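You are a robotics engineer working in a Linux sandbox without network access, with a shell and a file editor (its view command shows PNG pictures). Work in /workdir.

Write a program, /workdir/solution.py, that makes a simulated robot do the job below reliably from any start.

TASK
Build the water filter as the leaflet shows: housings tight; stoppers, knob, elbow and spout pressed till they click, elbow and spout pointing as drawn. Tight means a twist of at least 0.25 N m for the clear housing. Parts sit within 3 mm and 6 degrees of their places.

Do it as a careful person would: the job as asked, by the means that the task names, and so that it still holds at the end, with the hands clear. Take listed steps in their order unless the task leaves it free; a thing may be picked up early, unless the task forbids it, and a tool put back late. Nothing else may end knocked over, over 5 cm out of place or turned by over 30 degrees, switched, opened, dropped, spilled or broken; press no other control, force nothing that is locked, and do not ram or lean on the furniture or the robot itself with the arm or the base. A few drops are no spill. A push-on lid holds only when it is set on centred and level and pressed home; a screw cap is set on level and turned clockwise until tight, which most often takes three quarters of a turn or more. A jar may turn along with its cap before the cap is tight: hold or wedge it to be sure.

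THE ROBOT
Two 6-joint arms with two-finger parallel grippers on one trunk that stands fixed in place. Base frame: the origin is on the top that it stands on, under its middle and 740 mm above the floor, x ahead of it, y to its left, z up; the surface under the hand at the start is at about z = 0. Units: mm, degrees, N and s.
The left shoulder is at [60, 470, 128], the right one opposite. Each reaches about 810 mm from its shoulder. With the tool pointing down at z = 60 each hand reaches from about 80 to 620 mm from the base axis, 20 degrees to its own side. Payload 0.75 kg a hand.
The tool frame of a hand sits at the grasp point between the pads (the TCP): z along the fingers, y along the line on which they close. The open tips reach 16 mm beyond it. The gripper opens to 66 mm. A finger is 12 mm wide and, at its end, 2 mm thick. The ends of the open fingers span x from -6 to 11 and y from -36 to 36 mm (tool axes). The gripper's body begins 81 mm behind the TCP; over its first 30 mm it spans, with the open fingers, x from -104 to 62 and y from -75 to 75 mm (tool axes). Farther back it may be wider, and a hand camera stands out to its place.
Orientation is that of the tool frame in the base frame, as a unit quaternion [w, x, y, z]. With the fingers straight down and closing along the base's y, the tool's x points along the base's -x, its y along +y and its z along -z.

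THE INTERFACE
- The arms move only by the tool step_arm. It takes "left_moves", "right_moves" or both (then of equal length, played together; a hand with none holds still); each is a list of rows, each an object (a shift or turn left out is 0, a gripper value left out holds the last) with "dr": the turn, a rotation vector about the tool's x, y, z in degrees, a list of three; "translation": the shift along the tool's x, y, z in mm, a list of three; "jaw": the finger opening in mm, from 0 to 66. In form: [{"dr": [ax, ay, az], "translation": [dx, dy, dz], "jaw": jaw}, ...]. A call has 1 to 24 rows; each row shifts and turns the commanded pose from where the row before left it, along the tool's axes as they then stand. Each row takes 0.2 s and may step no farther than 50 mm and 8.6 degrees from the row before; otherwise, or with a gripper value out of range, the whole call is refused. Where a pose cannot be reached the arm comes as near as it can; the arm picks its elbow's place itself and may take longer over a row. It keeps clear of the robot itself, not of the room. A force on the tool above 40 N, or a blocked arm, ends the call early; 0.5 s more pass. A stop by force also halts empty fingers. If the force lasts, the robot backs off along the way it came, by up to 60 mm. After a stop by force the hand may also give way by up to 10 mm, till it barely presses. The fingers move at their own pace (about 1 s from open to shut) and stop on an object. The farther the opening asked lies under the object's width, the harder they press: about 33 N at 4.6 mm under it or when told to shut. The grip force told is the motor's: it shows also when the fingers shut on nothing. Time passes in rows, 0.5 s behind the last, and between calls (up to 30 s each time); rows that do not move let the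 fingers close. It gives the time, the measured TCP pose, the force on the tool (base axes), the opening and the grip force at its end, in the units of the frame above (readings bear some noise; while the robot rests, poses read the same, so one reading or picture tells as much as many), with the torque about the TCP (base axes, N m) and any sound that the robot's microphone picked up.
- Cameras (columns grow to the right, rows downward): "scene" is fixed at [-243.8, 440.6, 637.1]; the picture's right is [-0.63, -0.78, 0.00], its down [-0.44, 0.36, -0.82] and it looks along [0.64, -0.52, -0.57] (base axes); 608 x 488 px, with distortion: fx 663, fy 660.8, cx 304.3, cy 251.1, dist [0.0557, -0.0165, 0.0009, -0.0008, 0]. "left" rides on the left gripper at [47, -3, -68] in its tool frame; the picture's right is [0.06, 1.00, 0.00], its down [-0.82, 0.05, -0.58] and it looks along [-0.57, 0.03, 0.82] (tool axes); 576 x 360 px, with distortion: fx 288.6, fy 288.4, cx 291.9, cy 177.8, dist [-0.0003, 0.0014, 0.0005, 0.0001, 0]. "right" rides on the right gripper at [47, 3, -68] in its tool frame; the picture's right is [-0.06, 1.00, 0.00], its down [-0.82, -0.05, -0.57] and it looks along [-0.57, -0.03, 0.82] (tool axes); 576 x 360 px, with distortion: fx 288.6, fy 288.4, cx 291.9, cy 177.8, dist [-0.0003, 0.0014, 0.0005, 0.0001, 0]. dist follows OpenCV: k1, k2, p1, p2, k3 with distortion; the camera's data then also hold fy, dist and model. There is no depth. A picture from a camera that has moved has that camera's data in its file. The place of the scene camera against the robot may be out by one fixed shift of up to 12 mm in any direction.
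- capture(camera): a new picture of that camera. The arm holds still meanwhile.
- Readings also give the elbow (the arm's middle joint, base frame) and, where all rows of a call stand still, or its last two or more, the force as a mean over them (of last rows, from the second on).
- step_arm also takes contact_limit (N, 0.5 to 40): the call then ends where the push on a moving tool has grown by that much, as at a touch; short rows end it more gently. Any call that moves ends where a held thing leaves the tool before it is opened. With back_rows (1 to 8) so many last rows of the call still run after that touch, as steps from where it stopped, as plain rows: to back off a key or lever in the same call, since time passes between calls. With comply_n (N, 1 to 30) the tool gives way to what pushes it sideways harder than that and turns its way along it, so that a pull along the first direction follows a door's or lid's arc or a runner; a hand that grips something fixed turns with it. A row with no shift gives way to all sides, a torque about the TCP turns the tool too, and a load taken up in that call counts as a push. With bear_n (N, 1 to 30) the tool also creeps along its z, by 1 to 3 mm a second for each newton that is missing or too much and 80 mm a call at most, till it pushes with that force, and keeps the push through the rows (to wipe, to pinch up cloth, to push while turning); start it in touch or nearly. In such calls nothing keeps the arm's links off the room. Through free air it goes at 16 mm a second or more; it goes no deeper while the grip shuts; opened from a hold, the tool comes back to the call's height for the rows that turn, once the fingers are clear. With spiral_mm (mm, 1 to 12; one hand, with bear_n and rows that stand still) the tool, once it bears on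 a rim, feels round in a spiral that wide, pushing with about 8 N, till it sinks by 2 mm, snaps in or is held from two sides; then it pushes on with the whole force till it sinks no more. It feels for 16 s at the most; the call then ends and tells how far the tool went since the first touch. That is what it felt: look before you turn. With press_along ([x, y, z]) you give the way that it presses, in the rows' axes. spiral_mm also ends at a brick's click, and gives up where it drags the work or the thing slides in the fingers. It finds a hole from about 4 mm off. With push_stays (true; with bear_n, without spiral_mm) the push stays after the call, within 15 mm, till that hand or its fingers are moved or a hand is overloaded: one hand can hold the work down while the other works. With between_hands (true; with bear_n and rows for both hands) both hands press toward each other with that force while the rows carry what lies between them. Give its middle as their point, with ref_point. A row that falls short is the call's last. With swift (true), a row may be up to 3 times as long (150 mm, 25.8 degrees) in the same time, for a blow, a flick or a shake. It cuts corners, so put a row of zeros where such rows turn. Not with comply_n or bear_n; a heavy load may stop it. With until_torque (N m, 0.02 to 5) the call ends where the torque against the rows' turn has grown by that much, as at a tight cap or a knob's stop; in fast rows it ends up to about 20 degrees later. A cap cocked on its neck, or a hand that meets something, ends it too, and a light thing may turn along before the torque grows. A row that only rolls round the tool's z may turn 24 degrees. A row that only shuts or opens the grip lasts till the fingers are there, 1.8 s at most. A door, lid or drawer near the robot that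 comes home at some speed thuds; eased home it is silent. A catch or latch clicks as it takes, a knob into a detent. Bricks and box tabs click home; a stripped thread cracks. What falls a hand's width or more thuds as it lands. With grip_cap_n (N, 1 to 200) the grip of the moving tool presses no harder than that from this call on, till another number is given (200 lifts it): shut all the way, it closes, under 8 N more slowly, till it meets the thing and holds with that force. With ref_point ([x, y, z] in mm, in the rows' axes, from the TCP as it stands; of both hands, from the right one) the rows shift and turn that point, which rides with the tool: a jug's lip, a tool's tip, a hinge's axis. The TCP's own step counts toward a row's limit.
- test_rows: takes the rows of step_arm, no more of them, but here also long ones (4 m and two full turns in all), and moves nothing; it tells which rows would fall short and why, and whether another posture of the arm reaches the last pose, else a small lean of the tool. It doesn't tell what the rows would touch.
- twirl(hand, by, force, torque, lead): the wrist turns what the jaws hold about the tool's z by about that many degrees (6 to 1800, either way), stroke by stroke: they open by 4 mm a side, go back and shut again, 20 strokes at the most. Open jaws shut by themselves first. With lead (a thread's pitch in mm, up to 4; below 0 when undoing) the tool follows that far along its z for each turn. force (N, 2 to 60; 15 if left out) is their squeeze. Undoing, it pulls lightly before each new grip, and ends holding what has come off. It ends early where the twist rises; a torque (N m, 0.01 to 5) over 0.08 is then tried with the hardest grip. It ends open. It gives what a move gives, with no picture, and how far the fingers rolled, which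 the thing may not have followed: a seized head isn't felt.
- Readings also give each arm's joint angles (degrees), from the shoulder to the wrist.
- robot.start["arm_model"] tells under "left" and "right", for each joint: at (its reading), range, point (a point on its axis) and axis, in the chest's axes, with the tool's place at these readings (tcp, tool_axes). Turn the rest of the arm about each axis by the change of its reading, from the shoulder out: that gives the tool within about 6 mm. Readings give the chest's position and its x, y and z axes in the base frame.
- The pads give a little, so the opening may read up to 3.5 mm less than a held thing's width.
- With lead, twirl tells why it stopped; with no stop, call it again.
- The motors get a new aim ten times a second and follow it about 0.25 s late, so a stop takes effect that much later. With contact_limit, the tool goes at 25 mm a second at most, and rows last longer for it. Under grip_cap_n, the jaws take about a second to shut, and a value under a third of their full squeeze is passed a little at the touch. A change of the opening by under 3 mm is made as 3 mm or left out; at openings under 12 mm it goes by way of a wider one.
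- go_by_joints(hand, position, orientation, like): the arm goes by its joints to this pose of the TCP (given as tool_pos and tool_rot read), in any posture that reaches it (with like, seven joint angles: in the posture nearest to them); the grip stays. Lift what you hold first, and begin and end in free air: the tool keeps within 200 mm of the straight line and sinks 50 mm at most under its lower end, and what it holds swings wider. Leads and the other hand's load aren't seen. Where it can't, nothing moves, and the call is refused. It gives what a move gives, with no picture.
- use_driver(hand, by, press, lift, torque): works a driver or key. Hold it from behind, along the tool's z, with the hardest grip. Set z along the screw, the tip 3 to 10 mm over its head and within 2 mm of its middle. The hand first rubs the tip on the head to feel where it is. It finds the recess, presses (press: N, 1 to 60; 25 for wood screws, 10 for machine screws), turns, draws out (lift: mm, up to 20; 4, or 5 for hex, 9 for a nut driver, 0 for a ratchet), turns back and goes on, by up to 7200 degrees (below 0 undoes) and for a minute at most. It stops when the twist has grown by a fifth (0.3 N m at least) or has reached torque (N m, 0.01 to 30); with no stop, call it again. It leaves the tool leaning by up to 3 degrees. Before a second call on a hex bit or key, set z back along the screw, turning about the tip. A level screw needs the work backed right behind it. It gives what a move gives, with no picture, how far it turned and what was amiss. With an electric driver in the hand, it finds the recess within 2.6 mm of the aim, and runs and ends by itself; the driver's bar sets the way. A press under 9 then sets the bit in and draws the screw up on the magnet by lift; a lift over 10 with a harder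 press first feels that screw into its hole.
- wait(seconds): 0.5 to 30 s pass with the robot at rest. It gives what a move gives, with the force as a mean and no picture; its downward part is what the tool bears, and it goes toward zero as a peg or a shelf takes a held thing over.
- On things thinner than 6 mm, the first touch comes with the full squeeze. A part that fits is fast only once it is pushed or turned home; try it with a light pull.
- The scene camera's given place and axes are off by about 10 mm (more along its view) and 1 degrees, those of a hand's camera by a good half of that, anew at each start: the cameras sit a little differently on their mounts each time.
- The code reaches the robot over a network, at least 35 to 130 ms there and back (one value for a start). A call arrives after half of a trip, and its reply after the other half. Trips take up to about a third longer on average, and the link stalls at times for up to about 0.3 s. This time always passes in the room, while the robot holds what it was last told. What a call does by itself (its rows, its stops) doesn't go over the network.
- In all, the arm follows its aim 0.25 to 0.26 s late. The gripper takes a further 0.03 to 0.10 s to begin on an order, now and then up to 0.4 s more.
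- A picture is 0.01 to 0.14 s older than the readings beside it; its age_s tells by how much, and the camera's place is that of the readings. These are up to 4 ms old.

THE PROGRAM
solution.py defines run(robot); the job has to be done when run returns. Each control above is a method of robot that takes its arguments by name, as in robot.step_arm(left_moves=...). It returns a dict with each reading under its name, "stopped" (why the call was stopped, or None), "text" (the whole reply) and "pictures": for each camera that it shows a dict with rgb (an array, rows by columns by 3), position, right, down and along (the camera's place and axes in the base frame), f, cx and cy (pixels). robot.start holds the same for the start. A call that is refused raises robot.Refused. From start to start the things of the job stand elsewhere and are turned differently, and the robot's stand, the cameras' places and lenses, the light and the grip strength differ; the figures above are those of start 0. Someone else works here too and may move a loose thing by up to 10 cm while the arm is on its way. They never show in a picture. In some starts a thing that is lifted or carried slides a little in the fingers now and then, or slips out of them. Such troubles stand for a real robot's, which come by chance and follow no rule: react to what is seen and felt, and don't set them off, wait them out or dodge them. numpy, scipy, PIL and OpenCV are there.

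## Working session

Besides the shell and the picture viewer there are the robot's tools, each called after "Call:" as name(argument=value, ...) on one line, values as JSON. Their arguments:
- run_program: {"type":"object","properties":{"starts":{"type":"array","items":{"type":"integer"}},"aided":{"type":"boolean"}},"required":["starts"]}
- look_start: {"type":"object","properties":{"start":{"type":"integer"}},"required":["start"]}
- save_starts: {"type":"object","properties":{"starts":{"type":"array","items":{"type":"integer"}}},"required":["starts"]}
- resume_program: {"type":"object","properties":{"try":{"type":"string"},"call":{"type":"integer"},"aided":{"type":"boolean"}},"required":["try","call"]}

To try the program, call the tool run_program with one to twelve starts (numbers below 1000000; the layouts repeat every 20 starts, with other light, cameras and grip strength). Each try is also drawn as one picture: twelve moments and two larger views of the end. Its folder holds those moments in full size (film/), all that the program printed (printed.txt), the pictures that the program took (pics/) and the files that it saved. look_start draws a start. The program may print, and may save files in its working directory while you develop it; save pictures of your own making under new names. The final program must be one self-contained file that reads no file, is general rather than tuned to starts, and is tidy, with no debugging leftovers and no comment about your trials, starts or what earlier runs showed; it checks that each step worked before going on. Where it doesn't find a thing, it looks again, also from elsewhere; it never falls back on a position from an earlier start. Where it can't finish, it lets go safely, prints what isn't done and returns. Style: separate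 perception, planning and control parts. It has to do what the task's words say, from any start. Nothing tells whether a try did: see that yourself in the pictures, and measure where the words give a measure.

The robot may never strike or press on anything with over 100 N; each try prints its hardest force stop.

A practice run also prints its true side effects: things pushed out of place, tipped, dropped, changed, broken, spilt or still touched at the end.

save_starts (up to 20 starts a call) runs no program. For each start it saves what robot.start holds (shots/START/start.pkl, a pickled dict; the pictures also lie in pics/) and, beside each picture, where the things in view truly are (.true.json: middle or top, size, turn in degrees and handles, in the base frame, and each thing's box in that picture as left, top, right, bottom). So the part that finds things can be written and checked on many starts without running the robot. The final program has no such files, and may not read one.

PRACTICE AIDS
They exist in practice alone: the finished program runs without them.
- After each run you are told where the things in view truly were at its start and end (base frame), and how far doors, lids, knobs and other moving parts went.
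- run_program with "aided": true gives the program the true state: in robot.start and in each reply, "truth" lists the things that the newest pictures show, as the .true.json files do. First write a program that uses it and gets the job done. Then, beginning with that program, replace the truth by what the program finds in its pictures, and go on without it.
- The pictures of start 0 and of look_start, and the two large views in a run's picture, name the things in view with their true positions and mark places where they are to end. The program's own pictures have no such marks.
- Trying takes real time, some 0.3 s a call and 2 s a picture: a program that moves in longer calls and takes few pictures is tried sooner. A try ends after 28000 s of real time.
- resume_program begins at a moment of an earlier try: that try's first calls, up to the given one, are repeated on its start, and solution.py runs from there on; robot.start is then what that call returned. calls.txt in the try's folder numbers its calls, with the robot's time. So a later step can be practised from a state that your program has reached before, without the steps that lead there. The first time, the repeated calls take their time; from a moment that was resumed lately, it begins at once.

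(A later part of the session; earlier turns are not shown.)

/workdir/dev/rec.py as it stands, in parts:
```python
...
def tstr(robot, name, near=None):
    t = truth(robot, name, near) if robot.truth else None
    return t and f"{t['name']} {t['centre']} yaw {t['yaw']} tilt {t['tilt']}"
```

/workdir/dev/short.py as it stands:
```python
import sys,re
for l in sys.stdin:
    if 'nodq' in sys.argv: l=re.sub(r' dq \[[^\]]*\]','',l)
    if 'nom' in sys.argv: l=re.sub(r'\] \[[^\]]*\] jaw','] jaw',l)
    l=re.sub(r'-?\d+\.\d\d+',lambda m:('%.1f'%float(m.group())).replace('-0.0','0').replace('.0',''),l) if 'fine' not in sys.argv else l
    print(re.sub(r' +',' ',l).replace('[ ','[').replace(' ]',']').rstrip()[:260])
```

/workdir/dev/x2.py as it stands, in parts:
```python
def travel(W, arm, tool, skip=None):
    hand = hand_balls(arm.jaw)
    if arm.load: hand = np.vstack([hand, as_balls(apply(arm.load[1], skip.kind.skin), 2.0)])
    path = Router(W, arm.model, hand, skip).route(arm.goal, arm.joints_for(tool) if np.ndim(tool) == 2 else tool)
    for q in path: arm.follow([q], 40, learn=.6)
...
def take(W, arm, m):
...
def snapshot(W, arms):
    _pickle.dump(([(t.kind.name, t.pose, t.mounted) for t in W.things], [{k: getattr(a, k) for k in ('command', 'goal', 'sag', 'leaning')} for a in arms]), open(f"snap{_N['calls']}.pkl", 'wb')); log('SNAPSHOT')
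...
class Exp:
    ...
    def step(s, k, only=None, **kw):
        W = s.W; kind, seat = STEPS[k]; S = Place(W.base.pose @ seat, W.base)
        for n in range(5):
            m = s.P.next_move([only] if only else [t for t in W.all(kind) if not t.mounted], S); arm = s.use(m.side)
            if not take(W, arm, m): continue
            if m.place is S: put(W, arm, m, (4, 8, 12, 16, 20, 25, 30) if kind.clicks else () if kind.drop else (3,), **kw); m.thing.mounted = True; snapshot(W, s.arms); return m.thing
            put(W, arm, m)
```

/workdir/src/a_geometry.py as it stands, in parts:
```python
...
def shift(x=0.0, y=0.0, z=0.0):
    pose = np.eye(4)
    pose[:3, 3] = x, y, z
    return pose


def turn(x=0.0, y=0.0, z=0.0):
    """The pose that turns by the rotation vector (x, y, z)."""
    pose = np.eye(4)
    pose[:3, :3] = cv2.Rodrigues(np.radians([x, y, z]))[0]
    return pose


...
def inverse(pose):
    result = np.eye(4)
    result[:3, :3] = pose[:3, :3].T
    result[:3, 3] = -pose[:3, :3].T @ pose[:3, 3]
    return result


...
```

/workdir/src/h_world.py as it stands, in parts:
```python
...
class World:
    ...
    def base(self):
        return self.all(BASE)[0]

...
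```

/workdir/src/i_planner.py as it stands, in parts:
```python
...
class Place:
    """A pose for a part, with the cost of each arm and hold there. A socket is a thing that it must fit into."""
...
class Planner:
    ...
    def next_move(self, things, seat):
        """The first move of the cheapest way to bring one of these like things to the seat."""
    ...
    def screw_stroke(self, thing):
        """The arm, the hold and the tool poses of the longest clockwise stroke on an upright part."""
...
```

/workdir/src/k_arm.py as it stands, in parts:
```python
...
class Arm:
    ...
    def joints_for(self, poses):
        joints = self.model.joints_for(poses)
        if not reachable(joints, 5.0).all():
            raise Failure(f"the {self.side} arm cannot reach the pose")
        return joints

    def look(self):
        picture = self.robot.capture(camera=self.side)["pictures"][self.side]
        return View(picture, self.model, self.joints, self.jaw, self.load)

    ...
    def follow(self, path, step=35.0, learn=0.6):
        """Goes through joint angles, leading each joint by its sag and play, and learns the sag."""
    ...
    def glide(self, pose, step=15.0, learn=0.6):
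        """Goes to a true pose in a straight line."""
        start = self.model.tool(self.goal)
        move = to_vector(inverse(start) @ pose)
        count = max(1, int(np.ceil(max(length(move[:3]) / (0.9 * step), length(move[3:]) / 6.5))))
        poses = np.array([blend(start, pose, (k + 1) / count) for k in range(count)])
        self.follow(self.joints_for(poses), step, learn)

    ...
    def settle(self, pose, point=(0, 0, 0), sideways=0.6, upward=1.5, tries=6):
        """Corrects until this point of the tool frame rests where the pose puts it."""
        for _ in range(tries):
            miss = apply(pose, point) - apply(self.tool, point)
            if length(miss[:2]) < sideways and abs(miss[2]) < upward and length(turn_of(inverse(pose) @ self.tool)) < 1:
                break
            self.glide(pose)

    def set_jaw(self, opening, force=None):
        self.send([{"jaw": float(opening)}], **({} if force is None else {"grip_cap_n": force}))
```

```bash
cd /workdir && cat runs/020_start11/log.txt | python3 dev/short.py nodq nom | cut -c1-200 | grep -v " at miss\| shut miss" | tail -n +8
```

```text
[22] down 25.0 miss [-0.4 -1.5 25.2 -0.1 -0.2 -0.1] f [0.8 -0.6 4.3] jaw 51.0 15.4
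[23] down 21.0 miss [-0.8 -1.8 21.6 -0.1 -0.1 0] f [0.7 -2.1 4.1] jaw 51.0 15.9
[24] down 7.0 miss [-0.6 -1.4 8.5 -0.2 -0.1 0.1] f [1. -1.7 5.1] jaw 51.0 16.7
[24] END off (0, 0) z 7.0 miss [-0.6 -1.4 8.5 -0.2 -0.1 0.1] f [1. -1.7 5.1] jaw 51.0 16.7
[26] open miss [-0.5 -0.9 6.6 -0.1 -0.2 -0.1] f [0. 1. 1.4] jaw 64.0 0.2
[28] PLACED 2 0.7 [-0.5 -1.1 -0.6 0 0 -0.] seal ring [193.0, -4.0, 35.0] yaw -19.0 tilt 0 seat [192 -2.7 32.3] filter base [293.0, 7.0, 33.0] yaw 26.0 tilt 0
[28] SNAPSHOT
[33] gate white cartridge left 0 33 3 0.6 468 [0.6 0.1 -0.7 -0.3 0.5 0.]
[44] inhand 4 0.7 627 [-0.2 0 0.9 0.1 -0.4 0.]
[44] socket 0.8 214 [-0.2 0 0.2 0 0 -0.1]
[44] depth 16.0
[55] END off (2, 0) z 0.0 miss [-1 -0.1 1.6 0.2 0 0] f [-0.4 -1.4 4.3] jaw 32.6 33.6
[64] END off (-2, 0) z 0.0 miss [0.6 0.8 1.4 0.2 0.1 0.1] f [3.8 -13. 5.] jaw 32.6 33.1
[74] END off (0, 3) z 0.0 miss [1.3 -0.1 2 0.3 0.3 0] f [1.3 -6.5 7.8] jaw 32.6 33.3
[88] END off (-3, 0) z 0.0 miss [1.1 1 1.6 0.1 0.2 0.2] f [1.5 -4. 8.7] jaw 32.3 32.5
[95] BLOCKED
[95] END off (0, -4) z 9.0 miss [-6.2 5.5 17.9 0.6 1.1 0.2] f [2.5 -8.2 15.7] jaw 32.1 32.9
[98] inhand 5 0.6 565 [2 -0.7 0.8 -0.8 -2.2 -0.]
[98] socket 0.8 220 [-0.5 -0.1 0.1 0 0 -0.1]
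[102] down 17.0 miss [0.5 0.3 18 0.2 -0.1 0.1] f [0.4 -3.8 3.5] jaw 31.9 33.1
[103] down 13.0 miss [-0.3 -0.7 11.9 0.1 -0.2 0.1] f [-1.4 5.7 0.1] jaw 31.9 33.2
[104] down 9.0 miss [0 -1 9.2 0.1 -0.2 0.1] f [0.8 -2.7 3.] jaw 31.9 33.1
[105] down 5.0 miss [0.1 -0.7 5.9 0.1 -0.2 0.1] f [-0.1 0.2 3.5] jaw 31.9 33.0
[106] down 1.0 miss [-0.4 -0.4 3.6 0.2 0 0.5] f [2. -6.9 11.5] jaw 31.9 32.9
[107] down 0.0 miss [-0.5 -0.4 3.5 0.2 0 0.6] f [0.9 -5.4 10.9] jaw 31.9 33.0
[107] END off (0, 0) z 0.0 miss [-0.5 -0.4 3.5 0.2 0 0.6] f [0.9 -5.4 10.9] jaw 31.9 33.0
[108] push 3 miss [-0.7 -0.2 3.6 0.3 0.1 0.5] f [-0.7 2.6 6.1] jaw 31.9 32.7
[110] open miss [0.8 -1.4 -0.2 0.1 -0.1 0.1] f [0.7 -6.5 2.9] jaw 45.1 0.0
[112] PLACED 6 0.7 [-0.6 0.2 0.5 0 0.5 0.] sediment cartridge [193.0, -3.0, 94.0] yaw -48.0 tilt 0 seat [191.6 -2.9 48.8] filter base [293.0, 7.0, 33.0] yaw 26.0 tilt 0
[112] SNAPSHOT
[117] gate stopper left 0 23.5 7 0.9 84 [0.1 0.2 0.2 0 0 -0.]
[125] inhand 8 0.9 60 [0 -0.1 -0.5 0 0.1 0.]
[125] socket 0.8 470 [-0.2 0 -0.1 0.1 0 -0.1]
[125] depth 8.0
[135] END off (2, 0) z 0 miss [1 -1.3 2.2 -0.3 0.1 -0.2] f [2.3 -11. 9.9] jaw 22.2 33.1
[142] END off (-2, 0) z 0 miss [-0.6 0.2 1.9 -0.2 0 0.1] f [2.5 -10.7 3.3] jaw 22.2 33.0
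[149] END off (0, 3) z 0 miss [0.2 1.7 2.2 -0.8 -0.1 0] f [3. -12.3 7.8] jaw 22.2 32.8
[160] END off (-3, 0) z 0 miss [-2.9 -0.6 2.5 -0.5 0 -0.1] f [0.5 -1. 5.3] jaw 22.2 33.9
[163] inhand 9 0.9 59 [0 0.1 -0.1 0 0 0.]
[163] socket 0.8 464 [-0.2 0.1 -0.1 0.1 0 -0.1]
[170] down 9.0 miss [0.1 -0.5 8.9 -0.2 0 -0.2] f [3.4 -16.1 3.3] jaw 22.2 32.9
[171] down 5.0 miss [0.6 -0.1 5 -0.1 -0.1 -0.1] f [2.3 -6.9 1.4] jaw 22.2 32.8
[172] down 1.0 miss [-0.1 -0.6 2. -0.2 -0.1 -0.1] f [3.3 -10.1 6.4] jaw 22.2 32.8
[173] down 0.0 miss [-0.1 -0.8 1.7 -0.3 -0.1 0.3] f [2.3 -12. 9.4] jaw 22.2 33.3
[173] END off (0, 0) z 0.0 miss [-0.1 -0.8 1.7 -0.3 -0.1 0.3] f [2.3 -12. 9.4] jaw 22.2 33.3
[174] push 4 miss [-0.1 -0.4 1.8 -0.3 -0.1 0.3] f [-0.4 -0.4 7.2] jaw 22.2 32.9
[175] push 8 miss [-0.1 -0.3 1.7 -0.1 -0.1 0.2] f [-0.6 2.2 9.8] jaw 22.2 33.1
[176] << step_arm {} stopped: None | heard: snap
[176] push 12 miss [-0.2 -0.4 0.8 0 0 0.2] f [-0.6 1.7 11.9] jaw 22.2 33.2
[178] open miss [-0.2 -1.4 0.9 0 -0.1 0.3] f [-1. -0.1 2.8] jaw 35.2 0.0
[180] PLACED 10 0.9 [-0.3 -0.2 1 0. 0 0.] green stopper [192.0, -4.0, 140.0] yaw -18.0 tilt 0 seat [191.8 -2.9 130.5] filter base [293.0, 7.0, 33.0] yaw 26.0 tilt 0
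[180] SNAPSHOT
[184] gate housing right 10 48.5 11 0.6 698 [-0.5 -0.2 -0.2 0.4 0.7 -0.]
[195] << step_arm {} stopped: stopped in row 1 (right hand): the held thing left the tool; the commanded pose is now the measured one | stopped in row 1 (right hand): the held thing left the tool; the
[195] Traceback (most recent call last):
 File "/workdir/dev/exp.py", line 4, in run
 X.step(0); X.step(3, probes=PR); X.step(6, probes=PR[:4]); X.step(9, X.W.all(HOUSING)[0])
 ~~~~~~^^^^^^^^^^^^^^^^^^^^^^^^
 File "/workdir/dev/x2.py", line 98, in step
 if m.place is S: put(W, arm, m, (4, 8, 12, 16, 20, 25, 30) if kind.clicks else () if kind.drop else (3,), **kw); m.thing.mounted = True; snapshot(W, s.arms); return m.thing
 ~~~^^^^^^^^^^^^^^^^^^^^^^^^^^^^^^^^^^^^^^^^^^^^^^^^^^^^^^^^^^^^^^^^^^^^^^^^^^^^^^^^^^^^^^^^^^^
 File "/workdir/dev/x2.py", line 59, in put
 t = m.thing; d = m.place.depth; travel(W, arm, shift(z=d + HOVER) @ m.end @ inverse(arm.load[1]), t)
 ~~~~~~^^^^^^^^^^^^^^^^^^^^^^^^^^^^^^^^^^^^^^^^^^^^^^^^^^^^^^^^^^^^^^
 File "/workdir/dev/x2.py", line 5, in travel
 for q in path: arm.follow([q], 40, learn=.6)
 ~~~~~~~~~~^^^^^^^^^^^^^^^^^^^
 File "/workdir/src/k_arm.py", line 85, in follow
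 self.drive(aims, step)
 ~~~~~~~~~~^^^^^^^^^^^^
 File "/workdir/src/k_arm.py", line 76, in drive
 self.send(rows)
 ~~~~~~~~~^^^^^^
 File "/workdir/src/k_arm.py", line 63, in send
 raise Failure(f"the {self.side} arm stopped: {self.reply['stopped'] or 'out of reach'}")
<run_path>.Failure: the right arm stopped: stopped in row 1 (right hand): the held thing left the tool; the commanded pose is now the measured one
```

```bash
cd /workdir && tail -n 19 runs/020_start11/calls.txt | cut -c1-150; cat >> dev/x2.py <<'E'
_step0 = Exp.step
def _step(s, k, only=None, **kw):
    for n in range(3):
        try: return _step0(s, k, only, **kw)
        except Failure as e:
            if 'left the tool' not in str(e): raise
            arm = [a for a in s.arms if a.load][0]; arm.load = None; arm.set_jaw(66); arm.glide(shift(z=50) @ arm.tool); log('SLIPPED')
Exp.step = _step
E
cat > dev/exp.py <<'E'
def run(robot):
    X = Exp(robot, '/workdir/runs/020_start11/snap180.pkl'); PR = [(2, 0), (-2, 0), (0, 3), (-3, 0), (0, -4)]
    try:
        X.step(9, X.W.all(HOUSING)[0])
        X.step(12, probes=PR[:3]); X.step(13, probes=PR[:4]); X.step(14, probes=PR[:3]); X.step(15, probes=PR[:3])
    except Failure: log(_tb.format_exc())
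E
```

```text
206 248.1 s step_arm
207 249.1 s step_arm
208 250.8 s step_arm
209 250.9 s capture
210 255.9 s step_arm
211 256.9 s step_arm
212 260.6 s step_arm
213 260.8 s capture
214 261.9 s step_arm
215 262.7 s step_arm
216 263.6 s step_arm
217 264.5 s step_arm
218 265.3 s step_arm
219 266.9 s step_arm
220 267.7 s step_arm
221 269.4 s step_arm
222 270.6 s step_arm
223 271.5 s step_arm
224 272.7 s step_arm
```

Call:
resume_program(try="020_start11", call=209, aided=true)

```text
start 11: the program ran to its end; ended at 327 s after 50 calls; force stops 0; side effects: none; picture: runs/021_start11/film.png
truly, at the start (base frame, mm): filter base middle [293.0, 7.0, 33.0], turned 26.0 degrees; seal ring middle [266.0, 374.0, 14.0], turned -90.0 degrees; sediment cartridge middle [443.0, 206.0, 49.0], turned -90.0 degrees; seal ring middle [266.0, 290.0, 14.0], turned -90.0 degrees; carbon cartridge middle [443.0, 374.0, 49.0], turned -90.0 degrees; seal ring middle [266.0, 206.0, 14.0], turned -90.0 degrees; ceramic cartridge middle [443.0, 290.0, 49.0], turned -90.0 degrees; drip catcher middle [263.0, -390.0, 14.0], turned -90.0 degrees; green stopper middle [363.0, 374.0, 13.0], turned -90.0 degrees; clear housing middle [446.0, -266.0, 72.0], turned -90.0 degrees; green stopper middle [334.0, 327.0, 13.0], turned 64.0 degrees; clear housing middle [446.0, -350.0, 72.0], turned -90.0 degrees; green stopper middle [331.0, 231.0, 13.0], turned -13.0 degrees; clear housing middle [446.0, -434.0, 72.0], turned -90.0 degrees; inlet elbow middle [353.0, -245.0, 12.0], turned 6.0 degrees; valve knob middle [298.0, -312.0, 13.0], turned 121.0 degrees
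truly, at the end (base frame, mm): filter base middle [293.0, 7.0, 33.0], turned 26.0 degrees; seal ring middle [266.0, 374.0, 14.0], turned -90.0 degrees; sediment cartridge middle [192.0, -4.0, 94.0], turned -35.0 degrees; seal ring middle [193.0, -4.0, 35.0], turned -19.0 degrees; carbon cartridge middle [443.0, 374.0, 49.0], turned -90.0 degrees; seal ring middle [266.0, 206.0, 14.0], turned -90.0 degrees; ceramic cartridge middle [443.0, 290.0, 49.0], turned -90.0 degrees; drip catcher middle [339.0, -370.0, 14.0], turned -91.0 degrees; green stopper middle [363.0, 374.0, 13.0], turned -90.0 degrees; clear housing middle [192.0, -4.0, 114.0], turned 84.0 degrees; green stopper middle [334.0, 327.0, 13.0], turned 64.0 degrees; clear housing middle [446.0, -350.0, 72.0], turned -90.0 degrees; green stopper middle [192.0, -4.0, 140.0], turned -18.0 degrees; clear housing middle [446.0, -434.0, 72.0], turned -90.0 degrees; inlet elbow middle [353.0, -245.0, 12.0], turned 6.0 degrees; valve knob middle [298.0, -312.0, 13.0], turned 121.0 degrees
```

```bash
cd /workdir && cat runs/021_start11/log.txt | python3 dev/short.py nodq nom | cut -c1-200 | grep -v " at miss\| shut miss\|^ \| down "
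```

```text
[4] gate housing right 10 48.5 0 0.6 697 [-0.2 -0.3 -0.4 0.3 0.6 -0.]
[12] inhand 1 0.6 918 [-1 0.2 0.8 -0.3 0.4 0]
[12] socket 0.8 159 [0.5 0.8 -0.2 0 0 0.2]
[12] depth 104.0
[33] END off (0, 0) z 0.0 miss [0.1 0.8 2.7 0.2 -0.1 -0.4] f [-0.7 0. 3.1] jaw 49.7 32.9
[34] push 3 miss [-1.9 0.9 0.2 0.2 0.3 -0.4] f [-1.2 -5. 0.] jaw 49.7 33.0
[36] open miss [-1.3 0.7 0.1 0.2 0.2 -0.8] f [1. 2.2 1.4] jaw 60.7 0.0
[38] PLACED 2 0.6 [-1.1 0 -0.8 -0.2 0.4 -0.] clear housing [192.0, -4.0, 114.0] yaw 84.0 tilt 0 seat [192.2 -2.1 45.9] filter base [293.0, 7.0, 33.0] yaw 26.0 tilt 0
[38] SNAPSHOT
[43] gate drip catcher right -10 46 3 0.1 179 [0.3 0 0 0. 0 0.3]
[43] MOVED [315.0, -376.0, 14.0]
[50] gate drip catcher right 50 46 4 0.3 225 [-1.7 2.4 0.4 0 -4.1 -0.5]
[50] MOVED [339.0, -370.0, 14.0]
[50] Traceback (most recent call last):
<run_path>.Failure: no grasp brings the drip catcher to its seat
```

```bash
cd /workdir && cat > dev/exp.py <<'E'
def run(robot):
    X = Exp(robot, '/workdir/runs/021_start11/snap38.pkl'); W = X.W; h = [t for t in W.all(HOUSING) if t.mounted][0]
    S = W.base.pose @ STEPS[9][1]; h.pose = S; S = shift(*S[:3, 3])
    try:
        side, hold, first, stroke = X.P.screw_stroke(h); log(side, hold.lean, first, stroke); arm = X.use(side); H = inverse(hold.tool); z = 0
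        arm.set_jaw(62); T = S @ turn(z=first) @ hold.tool; travel(W, arm, T @ shift(z=-APPROACH)); tight = False
        for k in range(6):
            T = shift(z=z) @ S @ turn(z=first) @ hold.tool; arm.glide(T, 8); arm.settle(T, H[:3, 3] + H[:3, 2] * 100); arm.set_jaw(0, 10); arm.look(tag='stroke'); log(tstr(X.robot, 'housing', S[:2, 3]), tstr(X.robot, 'filter')); a = 0
            while a < stroke:
                a = min(stroke, a + (45 if k < 2 else 15)); arm.glide(shift(z=z - a / 120 - 1) @ S @ turn(z=first - a) @ hold.tool, 10, learn=0)
                log(k, a, 'M', arm.moment, 'f', arm.force, 'dq6', round((arm.aim - arm.joints)[5], 2), (inverse(S) @ arm.tool @ H @ shift(z=100))[:3, 3])
                if abs(arm.moment[2]) > .2 and k >= 2: tight = True; break
            z -= a / 120
            if tight and a < stroke - 100: break
            arm.set_jaw(62); arm.follow(arm.joints_for(np.array([shift(z=z) @ S @ turn(z=first - b) @ hold.tool for b in np.linspace(a, 0, 12)])))
        for cap in (6, 10, 16, 24, 40):
            arm.set_jaw(0, cap)
            for n in range(6):
                a += 4; arm.glide(shift(z=z - 1) @ S @ turn(z=first - a) @ hold.tool, 3, learn=0); log('cap', cap, a, 'M', arm.moment, 'f', arm.force, 'dq6', round((arm.aim - arm.joints)[5], 2), arm.reply[side + '_gripper_force'])
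            arm.look(tag='tight'); log(tstr(X.robot, 'housing', S[:2, 3]), tstr(X.robot, 'filter')); log([t for t in X.robot.truth if 'housing' in t['name'] or 'filter' in t['name']] if cap == 40 else '')
    except Failure: log(_tb.format_exc())
E
```

```text
(no output)
```

Call:
resume_program(try="021_start11", call=247, aided=true)

```text
start 11: the program ran to its end; ended at 471 s after 123 calls; force stops 0; side effects: filter housing0 is still touched; picture: runs/022_start11/film.png
truly, at the start (base frame, mm): filter base middle [293.0, 7.0, 33.0], turned 26.0 degrees; seal ring middle [266.0, 374.0, 14.0], turned -90.0 degrees; sediment cartridge middle [443.0, 206.0, 49.0], turned -90.0 degrees; seal ring middle [266.0, 290.0, 14.0], turned -90.0 degrees; carbon cartridge middle [443.0, 374.0, 49.0], turned -90.0 degrees; seal ring middle [266.0, 206.0, 14.0], turned -90.0 degrees; ceramic cartridge middle [443.0, 290.0, 49.0], turned -90.0 degrees; drip catcher middle [263.0, -390.0, 14.0], turned -90.0 degrees; green stopper middle [363.0, 374.0, 13.0], turned -90.0 degrees; clear housing middle [446.0, -266.0, 72.0], turned -90.0 degrees; green stopper middle [334.0, 327.0, 13.0], turned 64.0 degrees; clear housing middle [446.0, -350.0, 72.0], turned -90.0 degrees; green stopper middle [331.0, 231.0, 13.0], turned -13.0 degrees; clear housing middle [446.0, -434.0, 72.0], turned -90.0 degrees; inlet elbow middle [353.0, -245.0, 12.0], turned 6.0 degrees; valve knob middle [298.0, -312.0, 13.0], turned 121.0 degrees
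truly, at the end (base frame, mm): filter base middle [293.0, 6.0, 33.0], turned 26.0 degrees; seal ring middle [266.0, 374.0, 14.0], turned -90.0 degrees; sediment cartridge middle [192.0, -4.0, 94.0], turned -35.0 degrees; seal ring middle [193.0, -5.0, 34.0], turned -21.0 degrees; carbon cartridge middle [443.0, 374.0, 49.0], turned -90.0 degrees; seal ring middle [266.0, 206.0, 14.0], turned -90.0 degrees; ceramic cartridge middle [443.0, 290.0, 49.0], turned -90.0 degrees; drip catcher middle [263.0, -390.0, 14.0], turned -90.0 degrees; green stopper middle [363.0, 374.0, 13.0], turned -90.0 degrees; clear housing middle [193.0, -5.0, 105.0], turned 34.0 degrees; green stopper middle [334.0, 327.0, 13.0], turned 64.0 degrees; clear housing middle [446.0, -350.0, 72.0], turned -90.0 degrees; green stopper middle [192.0, -4.0, 140.0], turned -18.0 degrees; clear housing middle [446.0, -434.0, 72.0], turned -90.0 degrees; inlet elbow middle [353.0, -245.0, 12.0], turned 6.0 degrees; valve knob middle [298.0, -312.0, 13.0], turned 121.0 degrees
```

```bash
cd /workdir && cat runs/022_start11/log.txt | python3 dev/short.py fine | cut -c1-260 | awk 'NR<12 || NR>38 || /housing/'
```

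```text
[0] right 0 -120.0 330.0
[14] clear housing [192.0, -4.0, 114.0] yaw 85.0 tilt 0 filter base [293.0, 7.0, 33.0] yaw 26.0 tilt 0
[15] 0 45 M [0.17 0.01 0.05] f [-4. -11.3 0.6] dq6 -0.05 [-0.79 -0.21 99.69]
[16] 0 90 M [-0.3 0.18 0.09] f [-4.6 -8.3 0.3] dq6 0.19 [-0.92 0.03 99.33]
[17] 0 135 M [0.26 -0.13 0.04] f [-3.3 -10.6 -0.5] dq6 0.3 [-0.56 0.39 99.08]
[18] 0 180 M [0.16 -0.02 0.03] f [-1. -3.1 0.2] dq6 0.07 [0.13 0.28 98.6]
[19] 0 225 M [0.26 0.05 0.03] f [3.1 9.5 -1.6] dq6 0.28 [0.46 0.05 98.36]
[20] 0 270 M [0.38 -0.07 0.05] f [2.7 10.1 -1.4] dq6 0.31 [0.55 -0.59 97.92]
[21] 0 315 M [0.15 0.08 0.04] f [3.1 7.4 1.7] dq6 -0.0 [-0.18 -0.54 97.38]
[22] 0 330.0 M [0.08 0.24 0.03] f [3.3 5. 0.5] dq6 0.17 [-0.18 -0.63 97.48]
[30] clear housing [193.0, -4.0, 112.0] yaw 116.0 tilt 0 filter base [293.0, 7.0, 33.0] yaw 26.0 tilt 0
[45] clear housing [192.0, -4.0, 109.0] yaw 147.0 tilt 0 filter base [293.0, 7.0, 33.0] yaw 26.0 tilt 0
[64] 2 285 M [0.37 -0.25 0.01] f [2.2 8.1 -1.3] dq6 0.08 [-0.34 0.02 91.99]
[65] 2 300 M [0.36 -0.21 0.04] f [2.9 10.6 -1.5] dq6 0.19 [-0.35 0.2 91.78]
[66] 2 315 M [0.16 -0.21 0.06] f [2.1 9.8 -0.9] dq6 0.14 [-0.41 0.24 91.85]
[67] 2 330.0 M [0.24 -0.21 0.02] f [-1. -3.9 -0.1] dq6 0.19 [-0.27 0.09 91.71]
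[73] clear housing [192.0, -3.0, 106.0] yaw 178.0 tilt 0 filter base [293.0, 7.0, 33.0] yaw 26.0 tilt 0
[74] 3 15 M [-0.28 0.01 0.13] f [-0.8 -0.9 0.1] dq6 0.04 [-0.24 0.14 91.73]
[75] 3 30 M [0.33 -0.01 0.05] f [-4. -12.6 0.] dq6 0.1 [-0.18 0.05 91.58]
[76] 3 45 M [-0.05 0.17 0.05] f [-2.8 -8.4 -0.3] dq6 0.13 [-0.09 -0.12 91.62]
[77] 3 60 M [-0.38 -0.01 0.09] f [-1.7 -5.3 0.3] dq6 0.14 [-0.06 0.05 91.39]
[78] 3 75 M [0.35 0.03 0.03] f [-4.4 -13.1 0.3] dq6 -0.23 [-0.21 -0.17 91.38]
[79] 3 90 M [-0.24 -0.02 0.09] f [-2.8 -8.3 0.2] dq6 0.16 [-0.23 -0.24 91.22]
[80] 3 105 M [-0.23 0.24 0.09] f [-3.1 -11.1 0.] dq6 -0.27 [-0.21 -0.34 91.1]
[81] 3 120 M [-0.14 -0.12 0.07] f [-2.3 -6.4 0.4] dq6 0.09 [-0.11 -0.36 91.09]
[82] 3 135 M [-0.22 0.12 0.1] f [-2.1 -4.7 0.] dq6 0.11 [-0.4 -0.35 90.76]
[83] 3 150 M [0.21 -0.19 0.31] f [-4. -12.3 -0.4] dq6 2.0 [-0.37 -0.09 90.72]
[85] cap 6 154 M [0.2 -0.21 0.18] f [-2.7 -7.5 -0.3] dq6 1.02 6.4
[86] cap 6 158 M [-0.24 -0.06 0.19] f [2.2 6. 8.1] dq6 1.03 6.9
[87] cap 6 162 M [0.05 -0.11 0.15] f [-1.4 -3.5 0.5] dq6 0.98 7.5
[88] cap 6 166 M [0. -0.09 0.17] f [-0.1 -0.9 1.6] dq6 0.82 6.0
[89] cap 6 170 M [-0.24 -0.1 0.12] f [1.9 7.8 6.8] dq6 0.64 4.4
[90] cap 6 174 M [0.03 -0.1 0.27] f [0.8 2.4 3.5] dq6 1.32 5.4
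[91] clear housing [192.0, -3.0, 105.0] yaw 37.0 tilt 0 filter base [293.0, 7.0, 33.0] yaw 26.0 tilt 0
[91]
[93] cap 10 178 M [-0.27 -0.06 0.37] f [-2. -5.2 -0.2] dq6 1.74 10.8
[94] cap 10 182 M [0.29 -0.01 0.28] f [-4.6 -13. 0.3] dq6 1.48 11.2
[95] cap 10 186 M [-0.09 0.1 0.24] f [-2.3 -6.9 0.8] dq6 1.32 11.4
[96] cap 10 190 M [0.12 -0.27 0.09] f [-5.6 -10.8 -0.7] dq6 0.47 9.5
[97] cap 10 194 M [0.24 -0.2 0.22] f [-1.5 -5.1 0.3] dq6 1.32 8.9
[98] cap 10 198 M [-0.2 0.08 0.4] f [2.2 5. 1.6] dq6 2.0 9.8
[99] clear housing [192.0, -3.0, 105.0] yaw 37.0 tilt 0 filter base [293.0, 7.0, 33.0] yaw 26.0 tilt 0
[99]
[101] cap 16 202 M [-0.3 0.06 0.46] f [3.7 11.5 5.8] dq6 2.41 16.6
[102] cap 16 206 M [-0.14 -0.06 0.43] f [4.6 10.3 0.7] dq6 2.51 17.0
[103] cap 16 210 M [0.12 -0.17 0.36] f [1.3 3.2 -0.5] dq6 1.85 17.2
[104] cap 16 214 M [-0.19 0.12 0.22] f [4.5 10.9 5.8] dq6 1.02 15.4
[105] cap 16 218 M [0.14 -0.21 0.49] f [2.2 4.7 -1.] dq6 2.72 14.9
[106] cap 16 222 M [-0.16 0.14 0.57] f [5.5 13.9 3.2] dq6 2.91 16.3
[107] clear housing [192.0, -3.0, 105.0] yaw 36.0 tilt 0 filter base [293.0, 7.0, 33.0] yaw 25.0 tilt 0
[107]
[109] cap 24 226 M [0.09 0.02 0.54] f [5.1 11.6 -0.1] dq6 3.19 20.4
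[110] cap 24 230 M [-0.03 0.03 0.48] f [4.7 11.3 -0.1] dq6 2.54 21.2
[111] cap 24 234 M [-0.19 0.05 0.4] f [4.3 15.4 0.5] dq6 2.06 20.9
[112] cap 24 238 M [0.22 -0.07 0.27] f [-0.5 -2.1 -0.5] dq6 1.26 19.0
[113] cap 24 242 M [0.07 0.08 0.58] f [0.3 -3.4 0.7] dq6 3.37 18.3
[114] cap 24 246 M [-0.06 0.12 0.64] f [1.8 6.6 3.1] dq6 3.68 19.7
[115] clear housing [192.0, -3.0, 105.0] yaw 35.0 tilt 0 filter base [293.0, 7.0, 33.0] yaw 25.0 tilt 0
[115]
[117] cap 40 250 M [0.25 -0.08 0.98] f [-1.4 -8.6 -0.2] dq6 5.6 33.0
[118] cap 40 254 M [-0.15 -0.07 0.88] f [1.9 9.3 8.6] dq6 4.88 33.4
[119] cap 40 258 M [-0.28 -0.04 0.52] f [-0.2 6.4 5.6] dq6 2.77 31.9
[120] cap 40 262 M [-0.26 0.15 0.69] f [0. 5. 0.3] dq6 3.47 31.1
[121] cap 40 266 M [-0.35 0.05 0.77] f [0.7 8.7 0.5] dq6 3.93 30.7
[122] cap 40 270 M [-0.2 -0.06 0.22] f [-0.2 17. 0.5] dq6 1.18 26.4
[123] clear housing [193.0, -5.0, 105.0] yaw 34.0 tilt 0 filter base [293.0, 6.0, 33.0] yaw 26.0 tilt 0
[123] [{'name': 'filter base', 'centre': [293.0, 6.0, 33.0], 'size': [300.0, 150.0, 66.0], 'yaw': 26.0, 'tilt': 0, 'foot_top_z': [0.0, 66.0]}, {'name': 'clear housing', 'centre': [193.0, -5.0, 105.0], 'size': [52.0, 52.0, 136.0], 'yaw': 34.0, 'tilt': 0, 'foot_
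```

```bash
cd /workdir
cat > dev/exp.py <<'E'
def run(robot):
    X = Exp(robot, '/workdir/runs/021_start11/snap38.pkl'); W = X.W; PR = [(2, 0), (-2, 0), (0, 3), (-3, 0), (0, -4)]
    try:
        tray = W.all(RIGHT_TRAY)[0]; S = Place(tray.pose @ shift(*SPOUT_RACK) @ turn(z=-90), tray)
        m = X.P.next_move(W.all(SPOUT), S); arm = X.use(m.side); take(W, arm, m); put(W, arm, m); snapshot(W, X.arms)
        X.step(12, probes=PR[:3]); X.step(13, probes=PR[:4]); X.step(14, probes=PR[:3]); X.step(15, probes=PR[:3])
    except Failure: log(_tb.format_exc())
E
```

```text
(no output)
```

Call:
resume_program(try="021_start11", call=247, aided=true)

```text
start 11: the program ran to its end; ended at 301 s after 2 calls; force stops 1, the hardest at 40 N; side effects: filter housing0 is still touched; picture: runs/023_start11/film.png
truly, at the start (base frame, mm): filter base middle [293.0, 7.0, 33.0], turned 26.0 degrees; seal ring middle [266.0, 374.0, 14.0], turned -90.0 degrees; sediment cartridge middle [443.0, 206.0, 49.0], turned -90.0 degrees; seal ring middle [266.0, 290.0, 14.0], turned -90.0 degrees; carbon cartridge middle [443.0, 374.0, 49.0], turned -90.0 degrees; seal ring middle [266.0, 206.0, 14.0], turned -90.0 degrees; ceramic cartridge middle [443.0, 290.0, 49.0], turned -90.0 degrees; drip catcher middle [263.0, -390.0, 14.0], turned -90.0 degrees; green stopper middle [363.0, 374.0, 13.0], turned -90.0 degrees; clear housing middle [446.0, -266.0, 72.0], turned -90.0 degrees; green stopper middle [334.0, 327.0, 13.0], turned 64.0 degrees; clear housing middle [446.0, -350.0, 72.0], turned -90.0 degrees; green stopper middle [331.0, 231.0, 13.0], turned -13.0 degrees; clear housing middle [446.0, -434.0, 72.0], turned -90.0 degrees; inlet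 elbow middle [353.0, -245.0, 12.0], turned 6.0 degrees; valve knob middle [298.0, -312.0, 13.0], turned 121.0 degrees
truly, at the end (base frame, mm): filter base middle [293.0, 6.0, 33.0], turned 26.0 degrees; seal ring middle [266.0, 374.0, 14.0], turned -90.0 degrees; sediment cartridge middle [192.0, -4.0, 94.0], turned -35.0 degrees; seal ring middle [193.0, -4.0, 35.0], turned -19.0 degrees; carbon cartridge middle [443.0, 374.0, 49.0], turned -90.0 degrees; seal ring middle [266.0, 206.0, 14.0], turned -90.0 degrees; ceramic cartridge middle [443.0, 290.0, 49.0], turned -90.0 degrees; green stopper middle [363.0, 374.0, 13.0], turned -90.0 degrees; clear housing middle [192.0, -4.0, 122.0], turned 84.0 degrees; green stopper middle [334.0, 327.0, 13.0], turned 64.0 degrees; clear housing middle [446.0, -350.0, 72.0], turned -90.0 degrees; clear housing middle [446.0, -434.0, 72.0], turned -90.0 degrees; inlet elbow middle [353.0, -245.0, 12.0], turned 6.0 degrees; spout middle [360.0, -394.0, 80.0], turned -90.0 degrees; parts tray middle [348.0, 290.0, 6.0], turned -90.0 degrees; leaflet middle [593.0, -30.0, 133.0], turned -90.0 degrees
```

```bash
cd /workdir && sed -i 's/^    try:$/    X.arms[1].glide(shift(z=45) @ X.arms[1].tool)\n    try:/' dev/exp.py
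```

```text
(no output)
```

Call:
resume_program(try="021_start11", call=247, aided=true)

```text
start 11: the program ran to its end; ended at 325 s after 16 calls; force stops 0; side effects: none; picture: runs/024_start11/film.png
truly, at the start (base frame, mm): filter base middle [293.0, 7.0, 33.0], turned 26.0 degrees; seal ring middle [266.0, 374.0, 14.0], turned -90.0 degrees; sediment cartridge middle [443.0, 206.0, 49.0], turned -90.0 degrees; seal ring middle [266.0, 290.0, 14.0], turned -90.0 degrees; carbon cartridge middle [443.0, 374.0, 49.0], turned -90.0 degrees; seal ring middle [266.0, 206.0, 14.0], turned -90.0 degrees; ceramic cartridge middle [443.0, 290.0, 49.0], turned -90.0 degrees; drip catcher middle [263.0, -390.0, 14.0], turned -90.0 degrees; green stopper middle [363.0, 374.0, 13.0], turned -90.0 degrees; clear housing middle [446.0, -266.0, 72.0], turned -90.0 degrees; green stopper middle [334.0, 327.0, 13.0], turned 64.0 degrees; clear housing middle [446.0, -350.0, 72.0], turned -90.0 degrees; green stopper middle [331.0, 231.0, 13.0], turned -13.0 degrees; clear housing middle [446.0, -434.0, 72.0], turned -90.0 degrees; inlet elbow middle [353.0, -245.0, 12.0], turned 6.0 degrees; valve knob middle [298.0, -312.0, 13.0], turned 121.0 degrees
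truly, at the end (base frame, mm): filter base middle [293.0, 7.0, 33.0], turned 26.0 degrees; seal ring middle [266.0, 374.0, 14.0], turned -90.0 degrees; sediment cartridge middle [192.0, -4.0, 94.0], turned -35.0 degrees; seal ring middle [193.0, -4.0, 35.0], turned -19.0 degrees; carbon cartridge middle [443.0, 374.0, 49.0], turned -90.0 degrees; seal ring middle [266.0, 206.0, 14.0], turned -90.0 degrees; ceramic cartridge middle [443.0, 290.0, 49.0], turned -90.0 degrees; drip catcher middle [263.0, -390.0, 14.0], turned -90.0 degrees; green stopper middle [363.0, 374.0, 13.0], turned -90.0 degrees; clear housing middle [192.0, -4.0, 114.0], turned 84.0 degrees; green stopper middle [334.0, 327.0, 13.0], turned 64.0 degrees; clear housing middle [446.0, -350.0, 72.0], turned -90.0 degrees; clear housing middle [446.0, -434.0, 72.0], turned -90.0 degrees; inlet elbow middle [353.0, -245.0, 12.0], turned 6.0 degrees; valve knob middle [294.0, -315.0, 13.0], turned 126.0 degrees; spout middle [336.0, -360.0, 28.0], turned -135.0 degrees
```

```bash
cd /workdir && cat runs/024_start11/log.txt | python3 dev/short.py nodq nom | cut -c1-200 | grep -v "^ \| down "; ls runs/024_start11 runs/024_start11/film; tail -n 18 runs/024_start11/calls.txt
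```

```text
[8] gate spout right 0 9 0 0.7 366 [0.2 -0.3 -0.2 -0.1 0.3 0]
[14] at miss [0.1 -0.1 0.4 -0.1 -0.1 0.2] f [-0.4 -1. -2.4] jaw 20.9 0.1
[15] shut miss [0.1 -0.1 0.4 -0.1 -0.1 0.3] f [-1.6 -0.8 -0.2] jaw 8.4 33.2
[16] << step_arm {} stopped: stopped in row 5 (right hand): the held thing left the tool; the commanded pose is now the measured one | stopped in row 5 (right hand): the held thing left the tool; the 
[16] Traceback (most recent call last):
<run_path>.Failure: the right arm stopped: stopped in row 5 (right hand): the held thing left the tool; the commanded pose is now the measured one

runs/024_start11:
calls.txt
film
film.png
log.txt
pics
printed.txt
solution.py
state.pkl
views.pkl

runs/024_start11/film:
00_298s.png
01_298s.png
02_298s.png
03_314s.png
04_314s.png
05_314s.png
06_314s.png
07_314s.png
08_314s.png
09_325s.png
10_325s.png
11_325s.png
246 297.7 s step_arm
247 297.8 s capture
248 299.2 s step_arm
249 300.9 s step_arm
250 305.2 s step_arm
251 308.2 s step_arm
252 310.6 s step_arm
253 313.7 s step_arm
254 315.1 s step_arm
255 315.2 s capture
256 316.2 s step_arm
257 317.1 s step_arm
258 317.9 s step_arm
259 319.5 s step_arm
260 320.3 s step_arm
261 321.1 s step_arm
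262 322.3 s step_arm
263 324.5 s step_arm
```

View /workdir/runs/024_start11/film.png

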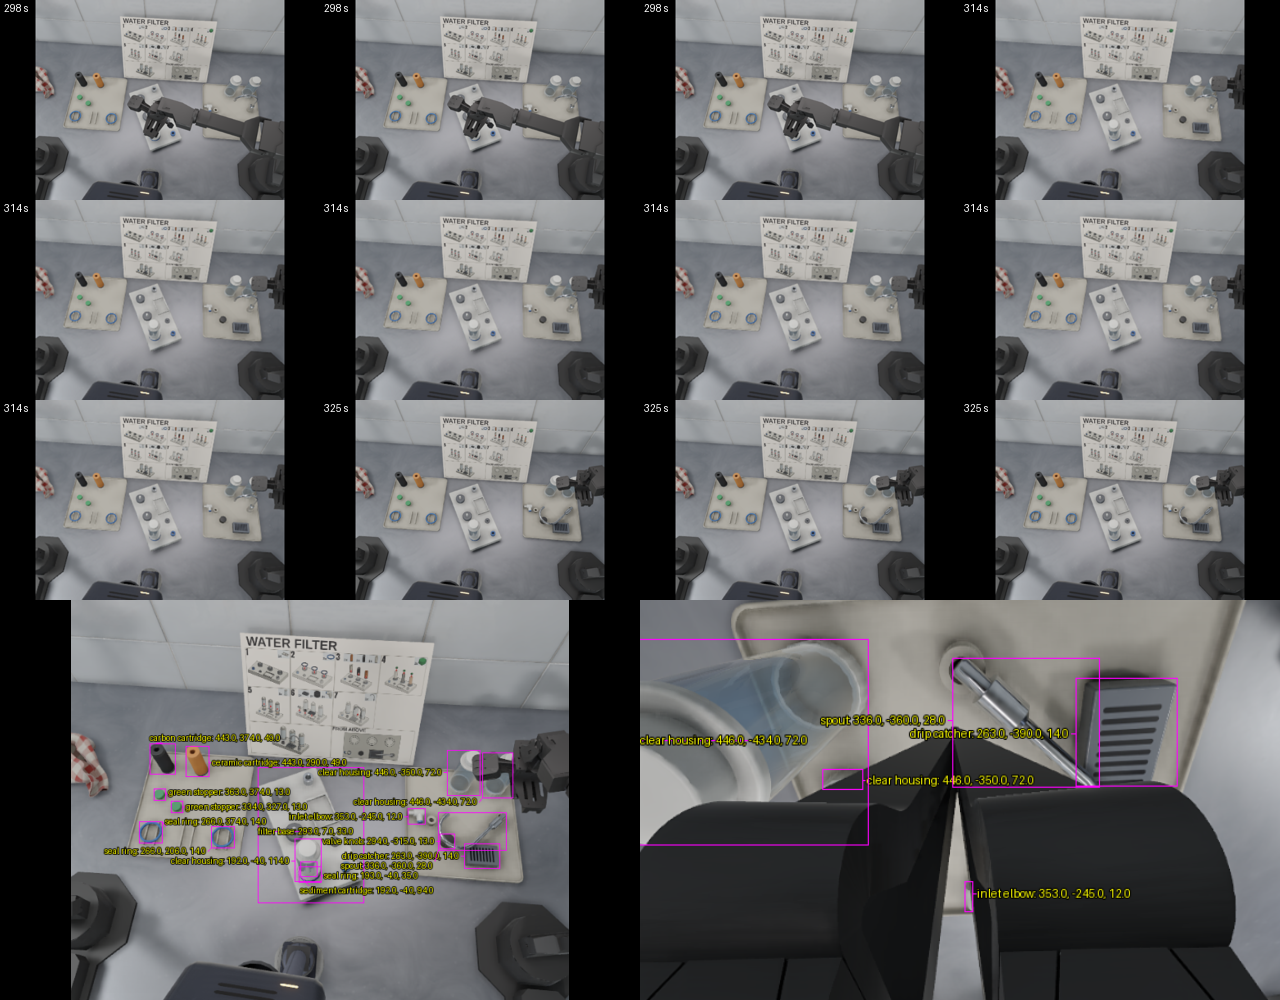

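```bash
cd /workdir && grep -A3 "^\[184\]" runs/020_start11/log.txt | cut -c1-700; grep "^\[16\] " runs/024_start11/log.txt | cut -c1-700; python3 -c "
import cv2
im=cv2.imread('/workdir/runs/020_start11/film.png'); cv2.imwrite('/workdir/view/a.jpg',im[600:])"; grep -n "slid\|slip\|left the" runs/01[0-6]*/log.txt | cut -c1-200 | head
```

```text
[184] gate housing right 10 48.5 11 0.57 698 [-0.47 -0.21 -0.22  0.38  0.73 -0.  ]
[191] at miss [-0.75  0.06  0.1  -0.06 -0.07  0.18] dq [ 0.34  0.83 -0.47  0.23 -0.03 -0.28] f [ 0.2 -0.3  3.8] [-0.2, 0.17, 0.0] jaw 60.9 0.1
[192] shut miss [-0.32 -0.18  0.33  0.07  0.09  0.15] dq [ 0.37  0.82 -0.49  0.03  0.04 -0.19] f [-5.7 -3.4  2. ] [0.16, -0.05, 0.03] jaw 49.7 33.0
[195]   << step_arm {} stopped: stopped in row 1 (right hand): the held thing left the tool; the commanded pose is now the measured one | stopped in row 1 (right hand): the held thing left the tool; the commanded pose is now the measured one
[16]   << step_arm {} stopped: stopped in row 5 (right hand): the held thing left the tool; the commanded pose is now the measured one | stopped in row 5 (right hand): the held thing left the tool; the commanded pose is now the measured one
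[16] Traceback (most recent call last):
```

View /workdir/view/a.jpg

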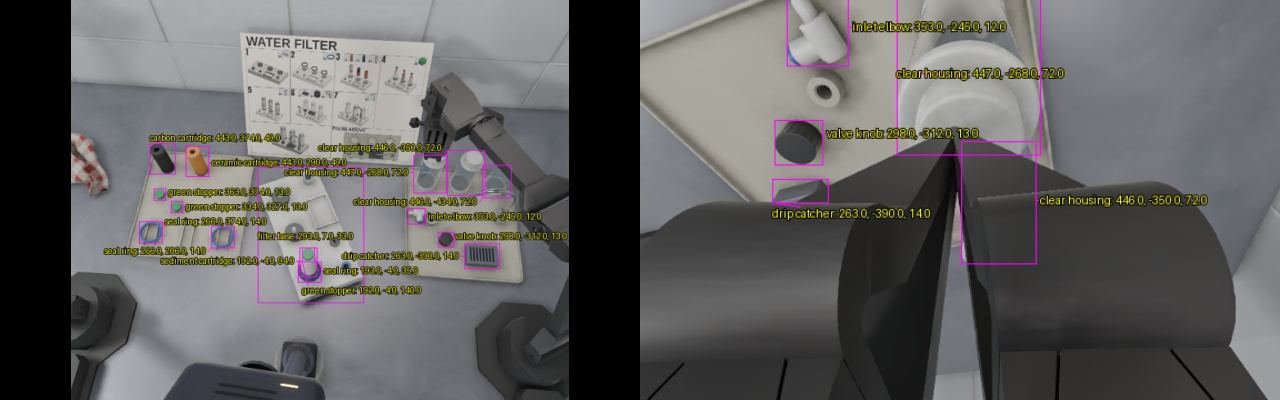

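```bash
cd /workdir && cat > dev/exp.py <<'E'
def run(robot):
    X = Exp(robot, '/workdir/runs/021_start11/snap38.pkl'); W = X.W; PR = [(2, 0), (-2, 0), (0, 3), (-3, 0), (0, -4)]
    X.arms[1].glide(shift(z=45) @ X.arms[1].tool)
    try:
        X.step(13, probes=PR[:4]); X.step(14, probes=PR[:3])
        tray = W.all(RIGHT_TRAY)[0]; S = Place(tray.pose @ shift(*SPOUT_RACK) @ turn(z=-90), tray)
        m = X.P.next_move(W.all(SPOUT), S); arm = X.use(m.side); take(W, arm, m); put(W, arm, m); snapshot(W, X.arms)
        X.step(12, probes=PR[:3]); X.step(15, probes=PR[:3])
    except Failure: log(_tb.format_exc())
E
```

```text
(no output)
```

Call:
resume_program(try="021_start11", call=247, aided=true)

```text
start 11: the program crashed; ended at 492 s after 159 calls; force stops 0; side effects: none; picture: runs/025_start11/film.png
truly, at the start (base frame, mm): filter base middle [293.0, 7.0, 33.0], turned 26.0 degrees; seal ring middle [266.0, 374.0, 14.0], turned -90.0 degrees; sediment cartridge middle [443.0, 206.0, 49.0], turned -90.0 degrees; seal ring middle [266.0, 290.0, 14.0], turned -90.0 degrees; carbon cartridge middle [443.0, 374.0, 49.0], turned -90.0 degrees; seal ring middle [266.0, 206.0, 14.0], turned -90.0 degrees; ceramic cartridge middle [443.0, 290.0, 49.0], turned -90.0 degrees; drip catcher middle [263.0, -390.0, 14.0], turned -90.0 degrees; green stopper middle [363.0, 374.0, 13.0], turned -90.0 degrees; clear housing middle [446.0, -266.0, 72.0], turned -90.0 degrees; green stopper middle [334.0, 327.0, 13.0], turned 64.0 degrees; clear housing middle [446.0, -350.0, 72.0], turned -90.0 degrees; green stopper middle [331.0, 231.0, 13.0], turned -13.0 degrees; clear housing middle [446.0, -434.0, 72.0], turned -90.0 degrees;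 inlet elbow middle [353.0, -245.0, 12.0], turned 6.0 degrees; valve knob middle [298.0, -312.0, 13.0], turned 121.0 degrees
truly, at the end (base frame, mm): filter base middle [294.0, 8.0, 33.0], turned 25.0 degrees; seal ring middle [266.0, 374.0, 14.0], turned -90.0 degrees; sediment cartridge middle [193.0, -2.0, 94.0], turned -35.0 degrees; seal ring middle [194.0, -2.0, 35.0], turned -19.0 degrees; carbon cartridge middle [443.0, 374.0, 49.0], turned -90.0 degrees; seal ring middle [266.0, 206.0, 14.0], turned -90.0 degrees; ceramic cartridge middle [443.0, 290.0, 49.0], turned -90.0 degrees; drip catcher middle [418.0, -378.0, 14.0], turned -147.0 degrees; green stopper middle [363.0, 374.0, 13.0], turned -90.0 degrees; clear housing middle [193.0, -2.0, 114.0], turned 84.0 degrees; green stopper middle [334.0, 327.0, 13.0], turned 64.0 degrees; clear housing middle [524.0, -329.0, 31.0], turned -99.0 degrees; clear housing middle [508.0, -439.0, 31.0], turned -101.0 degrees; inlet elbow middle [470.0, -222.0, 12.0], turned -13.0 degrees; valve knob middle [265.0, -54.0, 46.0], turned -5.0 degrees; spout middle [427.0, -284.0, 25.0], turned -131.0 degrees
Traceback (most recent call last):
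  File "/workdir/dev/exp.py", line 7, in run
    m = X.P.next_move(W.all(SPOUT), S); arm = X.use(m.side); take(W, arm, m); put(W, arm, m); snapshot(W, X.arms)
                                                                              ~~~^^^^^^^^^^^
  File "/workdir/dev/x2.py", line 59, in put
    t = m.thing; d = m.place.depth; travel(W, arm, shift(z=d + HOVER) @ m.end @ inverse(arm.load[1]), t)
                                                                                        ~~~~~~~~^^^
TypeError: 'NoneType' object is not subscriptable
```

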